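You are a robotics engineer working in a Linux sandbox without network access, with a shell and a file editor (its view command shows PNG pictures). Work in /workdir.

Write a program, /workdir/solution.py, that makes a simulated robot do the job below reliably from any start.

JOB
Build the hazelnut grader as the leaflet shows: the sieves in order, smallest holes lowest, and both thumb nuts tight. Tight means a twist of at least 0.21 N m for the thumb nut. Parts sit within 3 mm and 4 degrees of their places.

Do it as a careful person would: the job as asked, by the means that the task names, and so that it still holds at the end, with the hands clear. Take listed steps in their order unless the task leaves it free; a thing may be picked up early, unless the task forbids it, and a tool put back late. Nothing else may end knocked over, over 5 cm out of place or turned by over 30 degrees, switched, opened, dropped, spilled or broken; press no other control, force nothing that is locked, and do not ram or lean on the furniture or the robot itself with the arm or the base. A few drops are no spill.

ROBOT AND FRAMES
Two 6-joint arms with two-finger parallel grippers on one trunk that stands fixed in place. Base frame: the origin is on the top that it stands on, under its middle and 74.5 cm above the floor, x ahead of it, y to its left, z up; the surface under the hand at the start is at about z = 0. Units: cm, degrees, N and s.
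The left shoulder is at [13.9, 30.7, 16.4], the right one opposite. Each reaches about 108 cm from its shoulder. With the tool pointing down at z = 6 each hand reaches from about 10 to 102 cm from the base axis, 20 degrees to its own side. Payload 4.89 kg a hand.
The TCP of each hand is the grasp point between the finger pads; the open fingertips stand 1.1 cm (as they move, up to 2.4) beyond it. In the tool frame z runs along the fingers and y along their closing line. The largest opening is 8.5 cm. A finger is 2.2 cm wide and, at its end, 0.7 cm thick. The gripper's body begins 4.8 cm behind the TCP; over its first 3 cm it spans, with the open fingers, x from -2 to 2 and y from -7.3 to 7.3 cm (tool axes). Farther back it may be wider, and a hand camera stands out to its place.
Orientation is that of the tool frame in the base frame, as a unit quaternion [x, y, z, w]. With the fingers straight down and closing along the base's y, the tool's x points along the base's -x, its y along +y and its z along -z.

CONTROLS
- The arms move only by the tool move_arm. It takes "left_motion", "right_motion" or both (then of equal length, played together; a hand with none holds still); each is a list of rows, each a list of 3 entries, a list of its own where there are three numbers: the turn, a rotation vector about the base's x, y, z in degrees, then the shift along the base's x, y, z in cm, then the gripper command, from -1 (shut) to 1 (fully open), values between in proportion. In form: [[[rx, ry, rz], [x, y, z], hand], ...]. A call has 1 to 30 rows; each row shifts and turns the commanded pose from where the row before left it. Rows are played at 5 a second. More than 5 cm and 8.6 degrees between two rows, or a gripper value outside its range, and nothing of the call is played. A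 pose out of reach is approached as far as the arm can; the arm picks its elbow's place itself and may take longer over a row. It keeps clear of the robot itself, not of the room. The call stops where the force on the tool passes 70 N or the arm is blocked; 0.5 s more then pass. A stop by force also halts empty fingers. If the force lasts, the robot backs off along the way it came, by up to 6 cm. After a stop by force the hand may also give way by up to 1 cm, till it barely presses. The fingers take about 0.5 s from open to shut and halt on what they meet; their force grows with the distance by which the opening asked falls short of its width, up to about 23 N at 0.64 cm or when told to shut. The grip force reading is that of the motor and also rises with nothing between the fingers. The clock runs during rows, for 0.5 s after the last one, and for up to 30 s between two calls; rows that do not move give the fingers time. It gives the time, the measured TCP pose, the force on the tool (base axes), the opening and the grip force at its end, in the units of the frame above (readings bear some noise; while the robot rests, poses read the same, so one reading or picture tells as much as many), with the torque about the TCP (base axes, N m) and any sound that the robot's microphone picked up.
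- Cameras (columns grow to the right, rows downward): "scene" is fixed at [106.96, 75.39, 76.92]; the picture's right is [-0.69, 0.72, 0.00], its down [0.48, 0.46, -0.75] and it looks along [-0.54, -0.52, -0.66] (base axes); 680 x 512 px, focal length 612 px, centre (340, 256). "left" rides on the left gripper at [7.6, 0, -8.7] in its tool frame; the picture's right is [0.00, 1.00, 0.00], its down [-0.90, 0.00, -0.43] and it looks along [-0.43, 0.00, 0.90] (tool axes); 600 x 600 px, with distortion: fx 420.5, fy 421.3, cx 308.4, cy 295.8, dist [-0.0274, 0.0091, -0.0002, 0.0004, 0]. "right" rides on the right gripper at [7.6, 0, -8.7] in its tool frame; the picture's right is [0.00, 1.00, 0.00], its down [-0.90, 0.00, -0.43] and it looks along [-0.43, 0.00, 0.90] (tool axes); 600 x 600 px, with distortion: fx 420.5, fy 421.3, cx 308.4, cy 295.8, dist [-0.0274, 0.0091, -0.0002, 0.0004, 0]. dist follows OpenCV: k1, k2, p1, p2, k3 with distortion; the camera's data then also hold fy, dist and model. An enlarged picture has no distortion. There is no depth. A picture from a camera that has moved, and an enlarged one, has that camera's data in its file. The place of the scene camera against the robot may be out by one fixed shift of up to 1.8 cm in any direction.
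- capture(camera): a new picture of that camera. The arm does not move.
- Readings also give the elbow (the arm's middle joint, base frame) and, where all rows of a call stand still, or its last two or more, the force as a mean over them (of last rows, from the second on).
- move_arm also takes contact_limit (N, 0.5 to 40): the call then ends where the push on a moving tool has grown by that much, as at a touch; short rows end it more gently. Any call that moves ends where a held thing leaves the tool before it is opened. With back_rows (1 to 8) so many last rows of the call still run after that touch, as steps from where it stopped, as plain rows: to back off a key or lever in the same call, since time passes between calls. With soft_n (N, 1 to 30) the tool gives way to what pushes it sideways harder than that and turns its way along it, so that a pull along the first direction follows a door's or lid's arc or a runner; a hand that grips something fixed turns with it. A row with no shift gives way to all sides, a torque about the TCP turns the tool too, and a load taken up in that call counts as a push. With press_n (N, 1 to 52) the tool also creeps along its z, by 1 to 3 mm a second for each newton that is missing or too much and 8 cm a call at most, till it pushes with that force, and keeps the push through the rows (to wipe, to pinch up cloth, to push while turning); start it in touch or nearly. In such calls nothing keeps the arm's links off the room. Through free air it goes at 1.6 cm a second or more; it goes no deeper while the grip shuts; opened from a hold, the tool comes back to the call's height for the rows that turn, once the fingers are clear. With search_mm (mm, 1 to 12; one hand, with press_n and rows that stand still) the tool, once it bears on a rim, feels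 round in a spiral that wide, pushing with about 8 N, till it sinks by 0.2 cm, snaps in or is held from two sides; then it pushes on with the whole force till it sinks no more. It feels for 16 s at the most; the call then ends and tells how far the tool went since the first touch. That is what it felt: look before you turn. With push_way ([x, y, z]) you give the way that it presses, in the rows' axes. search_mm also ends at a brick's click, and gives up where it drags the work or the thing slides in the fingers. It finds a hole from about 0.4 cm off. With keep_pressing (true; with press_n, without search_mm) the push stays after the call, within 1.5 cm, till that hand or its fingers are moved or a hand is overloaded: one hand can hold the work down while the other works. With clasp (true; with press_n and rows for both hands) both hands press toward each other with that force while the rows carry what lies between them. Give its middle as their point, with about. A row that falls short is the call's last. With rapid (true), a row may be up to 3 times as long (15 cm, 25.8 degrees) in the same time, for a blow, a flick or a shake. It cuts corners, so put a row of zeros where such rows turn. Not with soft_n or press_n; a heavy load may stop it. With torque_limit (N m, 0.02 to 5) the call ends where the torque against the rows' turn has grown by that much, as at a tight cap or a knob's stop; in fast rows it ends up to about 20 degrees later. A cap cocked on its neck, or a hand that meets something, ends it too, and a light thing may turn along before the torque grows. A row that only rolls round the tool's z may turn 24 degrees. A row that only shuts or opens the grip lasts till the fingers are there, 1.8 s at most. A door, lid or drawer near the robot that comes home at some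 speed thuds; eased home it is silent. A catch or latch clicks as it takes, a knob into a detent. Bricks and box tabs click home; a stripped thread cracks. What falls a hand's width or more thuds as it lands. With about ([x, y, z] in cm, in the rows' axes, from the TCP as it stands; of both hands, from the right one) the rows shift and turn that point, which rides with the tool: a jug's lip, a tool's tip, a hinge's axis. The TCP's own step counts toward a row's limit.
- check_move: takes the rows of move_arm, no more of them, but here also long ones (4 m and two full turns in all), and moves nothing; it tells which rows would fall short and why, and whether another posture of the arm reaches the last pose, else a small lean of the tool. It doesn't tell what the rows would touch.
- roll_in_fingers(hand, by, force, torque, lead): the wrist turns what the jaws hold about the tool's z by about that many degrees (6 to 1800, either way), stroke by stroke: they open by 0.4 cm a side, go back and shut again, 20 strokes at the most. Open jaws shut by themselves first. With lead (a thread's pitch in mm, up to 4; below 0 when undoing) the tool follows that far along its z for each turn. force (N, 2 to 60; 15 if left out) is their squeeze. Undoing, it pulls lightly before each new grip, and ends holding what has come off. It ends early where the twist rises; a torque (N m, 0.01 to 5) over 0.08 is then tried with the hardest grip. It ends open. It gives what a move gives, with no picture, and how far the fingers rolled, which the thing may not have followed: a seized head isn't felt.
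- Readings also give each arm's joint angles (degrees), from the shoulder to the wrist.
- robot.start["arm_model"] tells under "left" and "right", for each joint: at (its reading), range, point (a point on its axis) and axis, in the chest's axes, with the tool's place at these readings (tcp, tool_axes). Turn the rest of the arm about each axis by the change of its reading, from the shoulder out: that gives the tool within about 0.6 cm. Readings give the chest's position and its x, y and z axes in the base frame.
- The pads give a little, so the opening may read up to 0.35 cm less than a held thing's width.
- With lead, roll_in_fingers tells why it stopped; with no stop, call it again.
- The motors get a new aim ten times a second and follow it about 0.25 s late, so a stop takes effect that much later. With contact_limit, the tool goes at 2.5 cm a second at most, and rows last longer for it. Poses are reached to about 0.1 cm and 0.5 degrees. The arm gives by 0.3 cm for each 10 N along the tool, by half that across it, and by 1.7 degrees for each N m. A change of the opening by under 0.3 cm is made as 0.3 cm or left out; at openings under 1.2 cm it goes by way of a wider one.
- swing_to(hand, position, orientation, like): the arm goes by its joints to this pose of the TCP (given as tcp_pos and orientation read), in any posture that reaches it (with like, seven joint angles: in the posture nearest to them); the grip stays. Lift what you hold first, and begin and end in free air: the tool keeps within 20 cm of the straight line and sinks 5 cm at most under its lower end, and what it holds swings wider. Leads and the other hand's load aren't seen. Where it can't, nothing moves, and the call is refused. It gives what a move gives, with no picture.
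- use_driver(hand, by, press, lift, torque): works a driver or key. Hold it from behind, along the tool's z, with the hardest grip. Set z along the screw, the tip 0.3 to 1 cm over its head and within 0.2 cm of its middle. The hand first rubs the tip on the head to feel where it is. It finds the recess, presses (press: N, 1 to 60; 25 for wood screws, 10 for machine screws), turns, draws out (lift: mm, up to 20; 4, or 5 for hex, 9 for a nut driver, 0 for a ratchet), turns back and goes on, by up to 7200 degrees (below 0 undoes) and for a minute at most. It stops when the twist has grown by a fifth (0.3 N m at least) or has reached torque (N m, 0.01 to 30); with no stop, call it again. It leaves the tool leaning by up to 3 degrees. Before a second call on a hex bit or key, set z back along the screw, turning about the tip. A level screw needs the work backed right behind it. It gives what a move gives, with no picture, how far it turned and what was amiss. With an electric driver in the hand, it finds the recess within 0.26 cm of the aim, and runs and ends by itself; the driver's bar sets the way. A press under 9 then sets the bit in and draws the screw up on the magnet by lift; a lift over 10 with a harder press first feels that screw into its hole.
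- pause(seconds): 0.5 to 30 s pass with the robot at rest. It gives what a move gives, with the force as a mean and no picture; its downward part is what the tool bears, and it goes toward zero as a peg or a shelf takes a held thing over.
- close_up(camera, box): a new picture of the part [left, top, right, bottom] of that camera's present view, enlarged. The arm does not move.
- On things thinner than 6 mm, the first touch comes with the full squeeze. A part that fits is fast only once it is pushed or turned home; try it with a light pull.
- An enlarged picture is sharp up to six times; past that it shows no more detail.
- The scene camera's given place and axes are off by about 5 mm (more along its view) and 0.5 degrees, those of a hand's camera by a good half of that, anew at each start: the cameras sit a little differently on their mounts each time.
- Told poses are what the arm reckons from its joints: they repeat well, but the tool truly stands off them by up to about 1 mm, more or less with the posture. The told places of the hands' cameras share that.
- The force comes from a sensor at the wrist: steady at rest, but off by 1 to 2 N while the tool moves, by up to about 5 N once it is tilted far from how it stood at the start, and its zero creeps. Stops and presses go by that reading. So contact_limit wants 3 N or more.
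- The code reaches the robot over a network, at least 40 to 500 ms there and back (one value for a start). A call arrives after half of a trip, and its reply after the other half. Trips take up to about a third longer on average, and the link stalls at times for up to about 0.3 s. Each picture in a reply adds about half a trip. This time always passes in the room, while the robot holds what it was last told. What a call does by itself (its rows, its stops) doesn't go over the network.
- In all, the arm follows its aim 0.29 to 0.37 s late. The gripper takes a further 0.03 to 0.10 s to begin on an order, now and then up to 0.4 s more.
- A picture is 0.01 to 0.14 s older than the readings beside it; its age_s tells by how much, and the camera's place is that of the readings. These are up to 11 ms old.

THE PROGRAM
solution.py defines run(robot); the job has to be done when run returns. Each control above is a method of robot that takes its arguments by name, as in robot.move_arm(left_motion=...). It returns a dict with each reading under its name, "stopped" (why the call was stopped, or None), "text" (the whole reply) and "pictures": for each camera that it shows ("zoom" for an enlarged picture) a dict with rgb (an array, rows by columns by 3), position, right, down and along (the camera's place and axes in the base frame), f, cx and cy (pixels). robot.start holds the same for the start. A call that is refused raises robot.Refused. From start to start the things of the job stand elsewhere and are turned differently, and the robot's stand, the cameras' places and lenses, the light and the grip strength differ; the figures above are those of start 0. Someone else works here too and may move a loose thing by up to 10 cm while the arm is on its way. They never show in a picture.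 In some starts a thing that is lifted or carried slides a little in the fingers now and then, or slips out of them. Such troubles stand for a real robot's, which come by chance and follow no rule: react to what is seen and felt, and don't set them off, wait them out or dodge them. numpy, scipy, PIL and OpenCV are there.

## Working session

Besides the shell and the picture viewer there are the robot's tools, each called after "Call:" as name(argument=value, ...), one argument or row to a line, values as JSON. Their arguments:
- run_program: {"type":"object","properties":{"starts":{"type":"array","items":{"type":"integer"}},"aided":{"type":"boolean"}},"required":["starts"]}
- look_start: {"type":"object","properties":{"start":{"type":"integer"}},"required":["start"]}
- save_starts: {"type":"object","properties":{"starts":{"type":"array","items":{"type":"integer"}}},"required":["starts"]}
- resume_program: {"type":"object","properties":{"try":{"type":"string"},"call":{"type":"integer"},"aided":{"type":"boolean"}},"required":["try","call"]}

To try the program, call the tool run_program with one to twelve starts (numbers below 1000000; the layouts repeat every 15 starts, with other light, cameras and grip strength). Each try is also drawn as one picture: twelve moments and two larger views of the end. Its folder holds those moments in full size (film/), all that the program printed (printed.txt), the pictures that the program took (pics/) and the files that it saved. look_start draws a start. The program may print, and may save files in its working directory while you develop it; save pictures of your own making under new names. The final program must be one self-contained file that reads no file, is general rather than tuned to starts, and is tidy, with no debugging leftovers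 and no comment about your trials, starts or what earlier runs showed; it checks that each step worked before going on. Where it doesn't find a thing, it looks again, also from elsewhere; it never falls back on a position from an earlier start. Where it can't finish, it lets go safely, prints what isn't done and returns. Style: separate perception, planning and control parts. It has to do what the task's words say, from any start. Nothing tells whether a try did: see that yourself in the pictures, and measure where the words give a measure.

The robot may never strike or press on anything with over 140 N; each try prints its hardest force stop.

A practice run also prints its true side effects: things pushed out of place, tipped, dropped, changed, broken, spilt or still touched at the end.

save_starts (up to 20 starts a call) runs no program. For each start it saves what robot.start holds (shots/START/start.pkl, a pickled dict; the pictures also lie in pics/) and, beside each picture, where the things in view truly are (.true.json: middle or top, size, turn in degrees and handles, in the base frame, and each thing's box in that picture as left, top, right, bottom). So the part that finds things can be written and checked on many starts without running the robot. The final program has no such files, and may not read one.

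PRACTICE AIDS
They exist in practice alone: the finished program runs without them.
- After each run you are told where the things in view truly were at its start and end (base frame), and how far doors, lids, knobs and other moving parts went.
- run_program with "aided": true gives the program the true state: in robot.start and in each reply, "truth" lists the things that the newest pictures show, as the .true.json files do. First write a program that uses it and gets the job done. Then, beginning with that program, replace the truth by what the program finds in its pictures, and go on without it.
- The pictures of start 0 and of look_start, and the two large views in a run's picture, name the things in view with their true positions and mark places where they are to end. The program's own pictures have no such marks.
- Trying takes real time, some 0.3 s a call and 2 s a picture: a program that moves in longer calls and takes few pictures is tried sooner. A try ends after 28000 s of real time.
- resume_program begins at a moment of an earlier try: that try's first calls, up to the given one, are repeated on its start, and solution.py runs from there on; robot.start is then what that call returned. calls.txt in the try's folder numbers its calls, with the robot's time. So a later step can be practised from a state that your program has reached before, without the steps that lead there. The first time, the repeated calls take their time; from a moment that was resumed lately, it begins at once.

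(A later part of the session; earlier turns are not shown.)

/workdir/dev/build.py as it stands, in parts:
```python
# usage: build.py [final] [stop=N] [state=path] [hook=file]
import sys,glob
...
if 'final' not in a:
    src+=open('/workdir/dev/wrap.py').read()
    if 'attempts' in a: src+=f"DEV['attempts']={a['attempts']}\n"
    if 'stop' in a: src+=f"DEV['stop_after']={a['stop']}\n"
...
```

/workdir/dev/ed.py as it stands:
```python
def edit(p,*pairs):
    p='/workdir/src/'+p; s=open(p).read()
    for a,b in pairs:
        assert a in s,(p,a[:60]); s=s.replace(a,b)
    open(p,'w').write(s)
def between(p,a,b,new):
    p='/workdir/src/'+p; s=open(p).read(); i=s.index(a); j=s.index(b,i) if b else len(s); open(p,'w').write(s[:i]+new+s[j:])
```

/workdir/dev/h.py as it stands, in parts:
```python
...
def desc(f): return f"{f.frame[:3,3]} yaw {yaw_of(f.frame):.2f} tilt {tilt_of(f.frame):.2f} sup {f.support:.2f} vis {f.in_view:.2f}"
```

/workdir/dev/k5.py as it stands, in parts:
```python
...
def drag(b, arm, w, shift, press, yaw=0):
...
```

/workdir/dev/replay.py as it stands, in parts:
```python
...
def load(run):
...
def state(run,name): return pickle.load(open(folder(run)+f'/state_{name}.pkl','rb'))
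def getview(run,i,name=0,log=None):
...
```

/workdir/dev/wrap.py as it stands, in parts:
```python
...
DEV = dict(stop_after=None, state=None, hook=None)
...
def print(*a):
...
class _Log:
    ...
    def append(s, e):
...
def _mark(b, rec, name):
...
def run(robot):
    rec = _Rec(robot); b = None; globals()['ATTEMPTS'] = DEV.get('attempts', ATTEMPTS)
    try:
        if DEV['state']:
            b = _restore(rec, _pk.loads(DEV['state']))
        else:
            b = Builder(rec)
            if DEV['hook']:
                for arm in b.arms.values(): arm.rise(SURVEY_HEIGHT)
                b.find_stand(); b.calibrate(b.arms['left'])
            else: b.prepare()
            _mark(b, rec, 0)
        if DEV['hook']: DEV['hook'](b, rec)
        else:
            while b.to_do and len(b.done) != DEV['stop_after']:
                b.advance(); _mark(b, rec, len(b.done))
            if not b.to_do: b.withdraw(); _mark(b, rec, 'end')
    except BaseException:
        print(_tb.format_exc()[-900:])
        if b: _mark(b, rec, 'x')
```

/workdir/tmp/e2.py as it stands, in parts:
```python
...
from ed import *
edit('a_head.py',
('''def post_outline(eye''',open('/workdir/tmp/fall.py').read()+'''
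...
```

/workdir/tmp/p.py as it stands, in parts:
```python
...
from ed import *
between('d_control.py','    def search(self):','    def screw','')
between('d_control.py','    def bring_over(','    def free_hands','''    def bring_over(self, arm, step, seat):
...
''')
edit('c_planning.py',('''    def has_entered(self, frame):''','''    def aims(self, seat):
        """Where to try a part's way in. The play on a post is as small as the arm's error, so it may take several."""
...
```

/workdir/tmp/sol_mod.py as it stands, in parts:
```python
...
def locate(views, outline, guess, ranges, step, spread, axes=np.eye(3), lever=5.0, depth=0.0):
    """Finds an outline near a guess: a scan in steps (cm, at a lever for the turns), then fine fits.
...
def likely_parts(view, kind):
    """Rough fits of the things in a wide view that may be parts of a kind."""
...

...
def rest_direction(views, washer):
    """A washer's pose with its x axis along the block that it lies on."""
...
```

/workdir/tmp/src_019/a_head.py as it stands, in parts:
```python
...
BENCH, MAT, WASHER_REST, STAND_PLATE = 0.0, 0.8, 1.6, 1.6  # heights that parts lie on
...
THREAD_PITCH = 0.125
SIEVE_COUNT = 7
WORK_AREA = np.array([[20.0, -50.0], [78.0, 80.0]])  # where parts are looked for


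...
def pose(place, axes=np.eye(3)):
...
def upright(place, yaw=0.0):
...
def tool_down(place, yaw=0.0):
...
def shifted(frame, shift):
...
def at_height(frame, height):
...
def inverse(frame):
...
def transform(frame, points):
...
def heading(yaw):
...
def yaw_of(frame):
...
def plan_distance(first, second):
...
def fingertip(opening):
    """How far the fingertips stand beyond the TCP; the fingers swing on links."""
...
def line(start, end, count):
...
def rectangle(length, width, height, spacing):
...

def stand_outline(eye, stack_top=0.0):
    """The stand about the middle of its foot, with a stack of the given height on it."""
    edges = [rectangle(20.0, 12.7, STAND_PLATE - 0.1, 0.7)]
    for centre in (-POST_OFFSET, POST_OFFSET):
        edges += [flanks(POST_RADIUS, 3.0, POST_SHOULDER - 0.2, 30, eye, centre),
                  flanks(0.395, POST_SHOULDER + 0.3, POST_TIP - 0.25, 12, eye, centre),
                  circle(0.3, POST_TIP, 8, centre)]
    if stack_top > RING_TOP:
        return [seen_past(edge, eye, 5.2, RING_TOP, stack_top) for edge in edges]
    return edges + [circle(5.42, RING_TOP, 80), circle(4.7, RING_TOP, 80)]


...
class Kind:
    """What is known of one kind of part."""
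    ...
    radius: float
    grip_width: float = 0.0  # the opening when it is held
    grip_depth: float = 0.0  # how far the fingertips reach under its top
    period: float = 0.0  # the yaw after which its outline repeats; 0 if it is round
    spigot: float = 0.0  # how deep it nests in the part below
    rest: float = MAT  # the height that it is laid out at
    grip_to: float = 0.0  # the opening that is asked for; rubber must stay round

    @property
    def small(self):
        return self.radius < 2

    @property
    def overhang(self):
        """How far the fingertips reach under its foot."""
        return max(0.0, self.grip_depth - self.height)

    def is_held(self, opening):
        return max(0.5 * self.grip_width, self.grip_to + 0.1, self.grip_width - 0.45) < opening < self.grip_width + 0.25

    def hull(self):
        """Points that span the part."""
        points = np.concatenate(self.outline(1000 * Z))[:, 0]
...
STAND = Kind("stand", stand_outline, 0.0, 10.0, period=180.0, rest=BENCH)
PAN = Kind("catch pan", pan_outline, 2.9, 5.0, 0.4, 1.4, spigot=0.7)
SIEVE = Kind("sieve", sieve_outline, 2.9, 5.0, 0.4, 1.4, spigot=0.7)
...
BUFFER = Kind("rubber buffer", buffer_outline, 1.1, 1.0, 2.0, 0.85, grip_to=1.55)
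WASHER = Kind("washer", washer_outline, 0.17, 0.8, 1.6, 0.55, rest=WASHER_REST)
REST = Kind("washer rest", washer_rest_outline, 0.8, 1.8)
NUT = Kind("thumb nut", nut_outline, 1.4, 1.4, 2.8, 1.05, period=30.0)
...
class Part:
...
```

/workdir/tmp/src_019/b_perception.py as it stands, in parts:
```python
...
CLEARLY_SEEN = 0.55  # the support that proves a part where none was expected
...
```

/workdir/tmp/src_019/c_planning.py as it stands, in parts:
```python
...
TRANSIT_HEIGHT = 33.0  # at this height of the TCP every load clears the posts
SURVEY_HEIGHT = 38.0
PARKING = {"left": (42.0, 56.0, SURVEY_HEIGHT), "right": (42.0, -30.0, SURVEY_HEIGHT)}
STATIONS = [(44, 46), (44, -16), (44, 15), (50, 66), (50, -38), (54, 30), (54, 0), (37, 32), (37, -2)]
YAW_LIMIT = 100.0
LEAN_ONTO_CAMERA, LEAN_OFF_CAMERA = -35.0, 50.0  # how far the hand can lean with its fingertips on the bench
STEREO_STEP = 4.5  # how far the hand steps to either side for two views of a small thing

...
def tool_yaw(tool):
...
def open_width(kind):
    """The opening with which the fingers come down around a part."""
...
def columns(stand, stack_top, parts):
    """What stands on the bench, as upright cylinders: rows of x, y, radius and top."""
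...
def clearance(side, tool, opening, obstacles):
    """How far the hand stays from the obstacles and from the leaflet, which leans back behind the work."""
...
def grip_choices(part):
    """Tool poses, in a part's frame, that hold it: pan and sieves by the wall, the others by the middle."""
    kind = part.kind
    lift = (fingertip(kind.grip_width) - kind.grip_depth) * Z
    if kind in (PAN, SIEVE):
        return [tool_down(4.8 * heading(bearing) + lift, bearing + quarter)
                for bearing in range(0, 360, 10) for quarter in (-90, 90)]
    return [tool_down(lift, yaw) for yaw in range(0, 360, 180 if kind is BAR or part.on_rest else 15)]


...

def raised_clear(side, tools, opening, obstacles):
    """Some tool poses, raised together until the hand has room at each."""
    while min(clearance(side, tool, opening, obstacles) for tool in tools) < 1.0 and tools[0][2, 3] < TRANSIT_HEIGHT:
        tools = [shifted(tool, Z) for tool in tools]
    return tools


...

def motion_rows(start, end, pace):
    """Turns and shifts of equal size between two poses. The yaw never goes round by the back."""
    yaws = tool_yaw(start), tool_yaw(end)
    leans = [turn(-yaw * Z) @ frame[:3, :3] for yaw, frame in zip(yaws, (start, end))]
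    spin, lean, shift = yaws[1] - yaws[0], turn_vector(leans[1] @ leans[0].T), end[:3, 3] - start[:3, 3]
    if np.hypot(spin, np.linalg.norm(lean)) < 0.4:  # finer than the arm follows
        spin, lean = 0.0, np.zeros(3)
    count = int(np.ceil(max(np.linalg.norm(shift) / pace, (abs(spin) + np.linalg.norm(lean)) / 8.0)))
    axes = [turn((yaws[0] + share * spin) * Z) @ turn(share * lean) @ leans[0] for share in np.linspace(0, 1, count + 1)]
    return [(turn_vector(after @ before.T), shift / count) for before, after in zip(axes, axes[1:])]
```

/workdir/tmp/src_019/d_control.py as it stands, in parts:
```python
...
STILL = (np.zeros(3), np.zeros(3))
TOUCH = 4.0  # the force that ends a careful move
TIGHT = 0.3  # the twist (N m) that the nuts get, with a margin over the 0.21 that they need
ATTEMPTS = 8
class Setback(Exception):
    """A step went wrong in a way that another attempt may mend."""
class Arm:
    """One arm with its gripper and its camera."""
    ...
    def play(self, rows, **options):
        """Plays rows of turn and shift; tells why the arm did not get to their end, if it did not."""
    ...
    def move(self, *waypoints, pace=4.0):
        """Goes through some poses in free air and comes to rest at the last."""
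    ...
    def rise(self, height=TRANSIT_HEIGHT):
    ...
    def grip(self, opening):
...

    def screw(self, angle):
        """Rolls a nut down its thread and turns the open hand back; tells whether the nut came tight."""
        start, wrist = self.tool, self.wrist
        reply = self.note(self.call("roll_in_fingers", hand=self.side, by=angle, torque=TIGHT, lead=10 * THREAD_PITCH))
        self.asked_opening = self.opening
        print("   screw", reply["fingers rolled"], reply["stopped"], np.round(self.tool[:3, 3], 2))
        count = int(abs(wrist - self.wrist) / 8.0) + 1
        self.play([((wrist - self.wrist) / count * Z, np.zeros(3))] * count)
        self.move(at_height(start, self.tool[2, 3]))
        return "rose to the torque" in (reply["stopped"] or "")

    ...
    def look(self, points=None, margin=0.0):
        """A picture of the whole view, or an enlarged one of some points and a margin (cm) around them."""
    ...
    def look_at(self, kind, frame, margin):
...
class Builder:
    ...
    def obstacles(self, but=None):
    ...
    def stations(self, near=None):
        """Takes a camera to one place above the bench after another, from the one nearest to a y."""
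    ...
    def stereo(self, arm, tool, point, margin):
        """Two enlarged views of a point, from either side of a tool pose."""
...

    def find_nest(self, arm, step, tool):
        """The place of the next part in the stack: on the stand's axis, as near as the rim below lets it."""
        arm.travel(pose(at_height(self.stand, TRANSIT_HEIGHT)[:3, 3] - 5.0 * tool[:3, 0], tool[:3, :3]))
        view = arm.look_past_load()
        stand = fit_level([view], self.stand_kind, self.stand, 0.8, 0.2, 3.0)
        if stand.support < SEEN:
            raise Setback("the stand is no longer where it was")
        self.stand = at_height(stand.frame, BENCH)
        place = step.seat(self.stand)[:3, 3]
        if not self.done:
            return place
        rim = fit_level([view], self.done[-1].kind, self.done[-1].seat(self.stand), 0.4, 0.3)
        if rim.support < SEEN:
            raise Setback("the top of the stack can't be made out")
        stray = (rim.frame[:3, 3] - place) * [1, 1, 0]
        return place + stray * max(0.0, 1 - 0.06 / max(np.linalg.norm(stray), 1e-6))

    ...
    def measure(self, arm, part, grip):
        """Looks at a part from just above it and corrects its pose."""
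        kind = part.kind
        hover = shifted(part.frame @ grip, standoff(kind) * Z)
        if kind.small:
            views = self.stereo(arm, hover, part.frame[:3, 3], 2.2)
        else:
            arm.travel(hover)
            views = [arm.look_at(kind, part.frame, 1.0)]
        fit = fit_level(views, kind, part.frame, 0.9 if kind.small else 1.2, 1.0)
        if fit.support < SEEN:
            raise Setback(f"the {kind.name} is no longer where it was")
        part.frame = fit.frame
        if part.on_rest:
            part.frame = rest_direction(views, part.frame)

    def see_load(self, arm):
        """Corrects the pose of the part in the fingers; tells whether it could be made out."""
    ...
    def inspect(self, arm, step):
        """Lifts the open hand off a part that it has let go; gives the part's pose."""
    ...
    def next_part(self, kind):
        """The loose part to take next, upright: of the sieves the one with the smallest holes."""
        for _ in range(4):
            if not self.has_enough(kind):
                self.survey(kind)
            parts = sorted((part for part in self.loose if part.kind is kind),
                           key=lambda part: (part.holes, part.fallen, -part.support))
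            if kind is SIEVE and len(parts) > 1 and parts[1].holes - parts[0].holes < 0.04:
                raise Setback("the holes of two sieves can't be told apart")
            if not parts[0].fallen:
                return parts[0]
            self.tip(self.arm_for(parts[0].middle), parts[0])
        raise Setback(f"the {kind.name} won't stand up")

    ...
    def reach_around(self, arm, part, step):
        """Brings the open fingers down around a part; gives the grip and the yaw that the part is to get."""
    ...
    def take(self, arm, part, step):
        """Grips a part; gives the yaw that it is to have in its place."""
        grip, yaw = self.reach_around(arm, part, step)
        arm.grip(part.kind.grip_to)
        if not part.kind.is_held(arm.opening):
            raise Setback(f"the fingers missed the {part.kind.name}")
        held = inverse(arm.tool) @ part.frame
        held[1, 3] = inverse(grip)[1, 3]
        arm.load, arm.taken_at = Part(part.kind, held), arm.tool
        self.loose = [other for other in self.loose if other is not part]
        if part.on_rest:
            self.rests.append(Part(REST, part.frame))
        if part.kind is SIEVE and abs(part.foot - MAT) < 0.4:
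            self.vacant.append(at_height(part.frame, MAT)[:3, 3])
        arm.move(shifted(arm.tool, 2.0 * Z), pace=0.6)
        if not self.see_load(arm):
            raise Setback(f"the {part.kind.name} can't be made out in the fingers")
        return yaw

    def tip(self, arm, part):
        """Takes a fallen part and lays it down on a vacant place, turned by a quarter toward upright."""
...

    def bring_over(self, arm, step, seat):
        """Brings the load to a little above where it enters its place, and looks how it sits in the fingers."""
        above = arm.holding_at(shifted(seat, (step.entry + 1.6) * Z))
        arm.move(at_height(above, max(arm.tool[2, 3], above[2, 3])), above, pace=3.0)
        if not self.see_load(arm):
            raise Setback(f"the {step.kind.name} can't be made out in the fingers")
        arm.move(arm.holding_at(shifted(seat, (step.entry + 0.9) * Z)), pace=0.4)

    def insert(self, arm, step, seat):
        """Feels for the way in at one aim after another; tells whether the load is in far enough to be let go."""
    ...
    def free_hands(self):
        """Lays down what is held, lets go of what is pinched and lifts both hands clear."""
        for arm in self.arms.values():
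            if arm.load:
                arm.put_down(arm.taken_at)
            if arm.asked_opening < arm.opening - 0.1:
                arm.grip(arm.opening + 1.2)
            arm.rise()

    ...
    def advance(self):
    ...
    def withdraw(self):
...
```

```bash
cd /workdir && grep -h "stop" runs/020_start[23]/log.txt | cut -c1-110 | head; python - <<'EOF'
import sys; sys.path.insert(0,'dev')
from ed import *
edit('a_head.py',
("SIEVE_COUNT = 7\n","SIEVE_COUNT = 7\nMAT_SIDE = 33.9  # of the square mat that the small parts are laid out on\n"),
("def stand_outline(eye", '''def mat_outline(eye):
    return [rectangle(MAT_SIDE, MAT_SIDE, 0, 0.7)]


def corner_outline(eye):
    """A mat's edges near a corner; the x axis points out along the diagonal."""
    return [line((-0.8, side * 0.8, 0), (-2.2, side * 2.2, 0), 30) for side in (-1, 1)]


def stand_outline(eye'''),
('PAN = Kind("catch pan"','SQUARE_MAT = Kind("mat", mat_outline, MAT, MAT_SIDE / 2, period=90.0, rest=BENCH)\nPAN = Kind("catch pan"'),
('''    @property
    def middle(self):''','''    @property
    def lies_flat(self):
        """Whether it is a washer with no room under its rim."""
        return self.kind is WASHER and self.foot < MAT + 0.4

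    @property
    def middle(self):'''))
edit('c_planning.py',
("STEREO_STEP = 4.5","PERCH = 0.57  # how far inside a mat's corner a washer lies safely with both its sides free\nSTEREO_STEP = 4.5"),
("    return [tool_down(lift, yaw) for yaw in range(0, 360, 180 if",
"""    if part.lies_flat:  # on a corner, which the pads must stay outside of
        return [tool_down(lift + 0.93 * X, yaw) for yaw in (0, 180)]
    return [tool_down(lift, yaw) for yaw in range(0, 360, 180 if"""),
("def raised_clear(",'''def plan_corner(side, mat, obstacles):
    """That front corner of a mat which has most room around it."""
    corners = [mat @ upright(MAT_SIDE / np.sqrt(2) * heading(bearing), bearing) for bearing in range(45, 360, 90)]
    return max((corner for corner in corners if corner[0, 0] > 0),
               key=lambda corner: clearance(side, corner @ tool_down(2.0 * Z - 2.0 * X), 0.0, obstacles))


def plan_stroke(side, washer, corner, obstacles):
    """The tool poses between which to drag a washer nearer to its perch on a corner; None without room."""
    start = washer.frame[:3, 3] + fingertip(0.0) * Z
    way = (transform(corner, -PERCH * X) - start)[:2]
    length = np.linalg.norm(way) if np.linalg.norm(way) < 2.2 else min(np.linalg.norm(way) - 1.2, 5.0)
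    for aside, yaw in itertools.product(sorted(range(-160, 181, 20), key=abs), (0, -45, 45, -90, 90)):
        end = start + length * heading(np.degrees(np.arctan2(way[1], way[0])) + aside)
        outward, across, _ = transform(inverse(corner), end)
        rooms = [clearance(side, tool_down(place, yaw), 0.0, obstacles) for place in np.linspace(start, end, 9)]
        if outward + abs(across) < 0.05 - PERCH and min(rooms) >= max(min(rooms[0] - 0.05, 0.3), -0.4):
            return tool_down(start, yaw), tool_down(end, yaw)
    return None


def raised_clear('''))
edit('d_control.py',
("    def screw(self, angle):",'''    def drag(self, start, end):
        """Draws what lies under the shut fingertips along, from one tool pose to another."""
        self.grip(0.0)
        self.move(at_height(start, self.tool[2, 3]), shifted(start, 2.0 * Z))
        self.move(shifted(start, 0.4 * Z), pace=0.6)
        self.play([STILL] * 8, press_n=DRAG_PRESS)
        self.play(motion_rows(start, end, 0.3) + [STILL] * 3, press_n=DRAG_PRESS)
        self.play([(np.zeros(3), 0.3 * Z)] * 4)
        self.move(shifted(self.tool, 3.0 * Z))

    def screw(self, angle):'''),
("TIGHT = 0.3 ","DRAG_PRESS = 8.0\nTIGHT = 0.3 "),
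("    def find_nest(self",'''    def find_corner(self, washer):
        """An arm, and the pose of a free corner of the mat that a washer lies on."""
        for arm in self.stations(near=washer.frame[1, 3]):
            for fit in likely_parts(arm.look(), SQUARE_MAT):
                if np.abs(transform(inverse(fit.frame), washer.frame[:3, 3])).max() < MAT_SIDE / 2:
                    return arm, plan_corner(arm.side, at_height(fit.frame, MAT), self.obstacles(but=washer))
        raise Setback("a washer lies flat where it can't be picked up")

    def find_nest(self'''),
('''"""Looks at a part from just above it and corrects its pose."""''','''"""Looks at a part from just above it and corrects its pose; gives the views."""'''),
("views = self.stereo(arm, hover, part.frame[:3, 3], 2.2)","views = self.stereo(arm, hover, part.frame[:3, 3], 2.6)"),
("            part.frame = rest_direction(views, part.frame)\n","            part.frame = rest_direction(views, part.frame)\n        return views\n"),
("key=lambda part: (part.holes, part.fallen, -part.support))","key=lambda part: (part.holes, part.fallen or part.lies_flat, -part.support))"),
("            if not parts[0].fallen:\n","            if parts[0].lies_flat:\n                self.perch(parts[0])\n            if not parts[0].fallen:\n"),
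("    def bring_over(self",'''    def perch(self, washer):
        """Drags a flat washer, which can't be pinched, onto a corner of the mat, where its sides stand free."""
        arm, corner = self.find_corner(washer)
        for _ in range(25):
            arm.grip(open_width(WASHER))
            views = self.measure(arm, washer, tool_down(2.0 * Z, -yaw_of(washer.frame)))
            if plan_distance(washer.frame, corner) < 3.0:
                corner = locate(views, corner_outline, corner, (0.4, 0.4, 0, 0, 0, 0), 0.05, (1, 1, 0.05, 0, 0, 2)).frame
            if plan_distance(washer.frame, corner @ pose(-PERCH * X)) < 0.08:
                washer.frame = upright(washer.frame[:3, 3], yaw_of(corner))
                return
            stroke = plan_stroke(arm.side, washer, corner, self.obstacles(but=washer))
            if stroke is None:
                break
            print("   stroke", np.round(washer.frame[:3, 3], 2), np.round(stroke[1][:2, 3], 2), round(tool_yaw(stroke[0])), np.round(corner[:2, 3], 2))
            arm.drag(*stroke)
            washer.frame = shifted(washer.frame, 0.9 * (stroke[1] - stroke[0])[:3, 3])
        raise Setback("a washer can't be brought to the mat's corner")

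    def bring_over(self'''),
("            if arm.asked_opening < arm.opening - 0.1:\n","            if arm.asked_opening < max(arm.opening - 0.1, 0.5):\n"),
('''            raise Setback(f"the {part.kind.name} can't be made out in the fingers")
        return yaw''','''            raise Setback(f"the {part.kind.name} can't be made out in the fingers")
        if part.kind.small:
            arm.move(*climb(arm.side, arm.tool, arm.opening, self.obstacles()), pace=3.0)
        return yaw'''))
edit('c_planning.py',
("def motion_rows(",'''def climb(side, tool, opening, obstacles):
    """Waypoints up to the transit height that leave the bench's front edge, if there is room to."""
    top = at_height(tool, max(TRANSIT_HEIGHT, tool[2, 3]))
    inward = shifted(top, min(0.0, WELL_INSIDE - tool[0, 3]) * X)
    room = min(clearance(side, pose(place, tool[:3, :3]), opening, obstacles)
               for place in np.linspace(tool[:3, 3], inward[:3, 3], 15))
    return inward if room > 1.0 else top


def motion_rows('''.replace("Waypoints up to the transit height that leave the bench's front edge, if there is room to.","The end of the way up to the transit height; if there is room, it leads away from the bench's front edge.")),
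("SURVEY_HEIGHT = 38.0\n","SURVEY_HEIGHT = 38.0\nWELL_INSIDE = 50.0  # an x that is far from the bench's front edge\n"))
edit('d_control.py',("arm.move(*climb(","arm.move(climb("))
EOF
cat > dev/v6.py <<'EOF'
import sys,time; sys.path.insert(0,'/workdir/dev')
from replay import *
from sol_mod import *
v=getview('18_1',169,'x'); t=time.time()
fs=likely_parts(v,SQUARE_MAT); print([H.desc(f) for f in fs],time.time()-t)
st=state('18_1','x')
parts=[Part(REST,upright((62.9,y,1.77))) for y in (46.5,51)]+[Part(NUT,upright((61.9,y,2.2))) for y in (31.5,38.5)]
obs=columns(st['stand'],22,parts); c=plan_corner('left',at_height(fs[0].frame,MAT),obs); print(c[:3,3],yaw_of(c))
for p in [(50.9,50.8),(62.9,48.7),(62.9,47.75),(65.2,48.5),(65,35),(60,30),(47,29),(35,40),(64,57),(65.3,55),(60.2,46.5),(63,42)]:
    w=Part(WASHER,upright((*p,.97))); out=[]
    for _ in range(25):
        if plan_distance(w.frame,c@pose(-PERCH*X))<.08: break
        s=plan_stroke('left',w,c,obs)
        if s is None: out.append(None); break
        w.frame=shifted(w.frame,(s[1]-s[0])[:3,3]); out.append((*np.round(w.frame[:2,3],1).tolist(),round(tool_yaw(s[0]))))
    print(p,len(out),out[:7])
for p in [(62.9,46.5,5.6),(62.9,51,5.6),(61.9,31.5,5.5),(61.9,38.5,5.5),(56.4,58,5.5),(65.9,61.6,4.8),(47.9,23.2,28)]:
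    o=columns(st['stand'],22,[q for q in parts if plan_distance(q.frame,upright(p))>1 or q.kind is REST]); print(p,[climb('left',tool_down(p,y),1.6,o)[:3,3] for y in (0,60,-60)])
EOF
python dev/v6.py
```

```text
['[48.914 44.502  0.744] yaw 0.13 tilt 0.00 sup 1.00 vis 0.89', '[48.867 61.386  0.766] yaw 0.17 tilt 0.00 sup 0.44 vis 0.79'] 1.4129557609558105
[65.825 61.49   0.8  ] 45.13061891293219
(50.9, 50.8) 5 [(55.0, 53.7, 0), (59.1, 56.6, 0), (63.1, 59.5, 0), (64.4, 60.4, 0), (65.4, 61.1, 0)]
(62.9, 48.7) 5 [(57.9, 48.8, 0), (58.9, 53.7, 0), (62.2, 57.5, 0), (64.6, 60.2, 0), (65.4, 61.1, 0)]
(62.9, 47.75) 4 [(59.1, 51.0, 0), (61.8, 55.2, -45), (64.4, 59.5, 0), (65.4, 61.1, 0)]
(65.2, 48.5) 1 [None]
(65, 35) 8 [(65.1, 40.0, 0), (61.9, 43.9, 0), (57.3, 45.7, 0), (59.6, 50.1, 45), (58.6, 55.0, 0), (62.3, 58.3, 0), (64.5, 60.3, 0)]
(60, 30) 8 [(56.2, 33.2, 45), (57.7, 38.0, 0), (59.3, 42.7, 0), (59.2, 47.7, 0), (59.6, 52.7, 0), (62.5, 56.8, 0), (64.7, 60.1, 0)]
(47, 29) 9 [(49.5, 33.3, 0), (52.0, 37.7, 0), (54.5, 42.0, 0), (57.0, 46.3, 0), (59.4, 50.7, 0), (58.6, 55.6, 0), (62.5, 58.7, 0)]
(35, 40) 8 [(39.1, 42.8, 0), (43.2, 45.7, 0), (47.3, 48.5, 0), (51.4, 51.4, 0), (55.5, 54.2, 0), (59.7, 57.1, 0), (63.8, 59.9, 0)]
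(64, 57) 2 [(65.0, 60.0, 0), (65.4, 61.1, 0)]
(65.3, 55) 2 [(65.4, 59.9, 0), (65.4, 61.1, 0)]
(60.2, 46.5) 4 [(60.2, 51.5, -90), (62.6, 55.9, 0), (64.8, 60.0, 0), (65.4, 61.1, 0)]
(63, 42) 6 [(59.0, 45.0, 0), (59.2, 50.0, 0), (60.0, 55.0, 0), (63.3, 58.7, 0), (64.6, 60.2, 0), (65.4, 61.1, 0)]
(62.9, 46.5, 5.6) [array([50. , 46.5, 33. ]), array([50. , 46.5, 33. ]), array([50. , 46.5, 33. ])]
(62.9, 51, 5.6) [array([50., 51., 33.]), array([50., 51., 33.]), array([50., 51., 33.])]
(61.9, 31.5, 5.5) [array([50. , 31.5, 33. ]), array([61.9, 31.5, 33. ]), array([50. , 31.5, 33. ])]
(61.9, 38.5, 5.5) [array([50. , 38.5, 33. ]), array([50. , 38.5, 33. ]), array([50. , 38.5, 33. ])]
(56.4, 58, 5.5) [array([50., 58., 33.]), array([50., 58., 33.]), array([50., 58., 33.])]
(65.9, 61.6, 4.8) [array([50. , 61.6, 33. ]), array([50. , 61.6, 33. ]), array([50. , 61.6, 33. ])]
(47.9, 23.2, 28) [array([47.9, 23.2, 33. ]), array([47.9, 23.2, 33. ]), array([47.9, 23.2, 33. ])]
```

```bash
cd /workdir && python - <<'EOF'
import sys; sys.path.insert(0,'dev')
from ed import *
edit('d_control.py',("                if np.abs(transform(inverse(fit.frame), washer.frame[:3, 3])).max() < MAT_SIDE / 2:\n",
"                on_mat = np.abs(transform(inverse(fit.frame), washer.frame[:3, 3])).max() < MAT_SIDE / 2\n                if on_mat and fit.support > CLEARLY_SEEN:\n"))
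s=open('dev/wrap.py').read()
s=s.replace("            if DEV['hook']:\n                for arm","            if DEV['hook'] and not globals().get('FULL'):\n                for arm")
open('dev/wrap.py','w').write(s)
EOF
cat > dev/k6.py <<'EOF'
FULL = True
LAYOUT_X = [43.54, 51.9, 41.67, 51.02, 44.51, 43.13, 51.82, 44.22, 47.98, 55.22, 47.53, 54.65, 44.96, 56.27, 40.72]
def _truth(rec, *names):
    r = rec.pause(seconds=.5)
    return [(t['name'][:6], t['centre'], t['yaw'], t['tilt']) for t in r.get('truth', []) if any(n in t['name'] for n in names)]
def arm_drop(b, rec, kind, row):
    """opens the fingers at a row of the carry, once"""
    arm = b.arms['left']; left = [row]
    def call(control, **k):
        if control == 'move_arm' and arm.load and arm.load.kind is kind and left[0] is not None and (len(k['left_motion']) > 9 and k['left_motion'][0][1][2] > 1.5 or left[0] < row):
            moving = [i for i, r in enumerate(k['left_motion']) if np.linalg.norm(r[1]) > 1]
            if left[0] < len(moving):
                i = moving[left[0]]; w = 2 * (kind.grip_width + .7) / 8.5 - 1
                k['left_motion'] = [[a, s, h if j < i else w] for j, (a, s, h) in enumerate(k['left_motion'][:i + 2])] + [[[0] * 3, [0] * 3, w]] * 5
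                left[0] = None; r = Arm.call(arm, control, **k); print('   DROP', kind.name, row, r['left_tcp_pos'], len(rec.log)); arm.asked_opening = r['left_grip_width']; return r
            left[0] -= len(moving)
        return Arm.call(arm, control, **k)
    arm.call = call
def more_twist(b, rec):
    arm = b.arms['left']; step = b.done[-1]; frame = b.inspect(arm, step); b.reach_around(arm, Part(NUT, upright(frame[:3, 3], yaw_of(frame))), step)
    for t in (.21, .3, .4, .5, .7):
        globals()['TIGHT'] = t; arm.screw(90.0); arm.look_at(NUT, frame, 1.5); print('  twist', t, rec.log.n, _truth(rec, 'stand', 'nut'))
    globals()['TIGHT'] = .3; arm.rise()
def hook(b, rec):
    lay = int(np.argmin(np.abs(np.array(LAYOUT_X) - rec.start['left_tcp_pos'][0]))); print('layout', lay); dead = set()
    rows = [3, 6, 9, 12, 5, 8, 11, 14]
    while b.to_do:
        step = b.to_do[0]
        if step.post in dead: b.to_do.pop(0); continue
        if step.post == 1: arm_drop(b, rec, step.kind, rows[(lay + 3 * [BUFFER, WASHER, NUT].index(step.kind)) % 8]) if (step.kind is not BUFFER or lay % 2) else None
        try: b.advance(); _mark(b, rec, len(b.done))
        except Setback as s:
            print('Giving up', s); _mark(b, rec, f'f{len(b.done)}')
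            if not step.post: return
            dead.add(step.post); b.free_hands()
    if lay % 3 == 0 and b.done[-1].kind is NUT: more_twist(b, rec)
    b.withdraw(); _mark(b, rec, 'end')
EOF
python dev/build.py attempts=4 hook=dev/k6.py
```

```text
1774 lines
```

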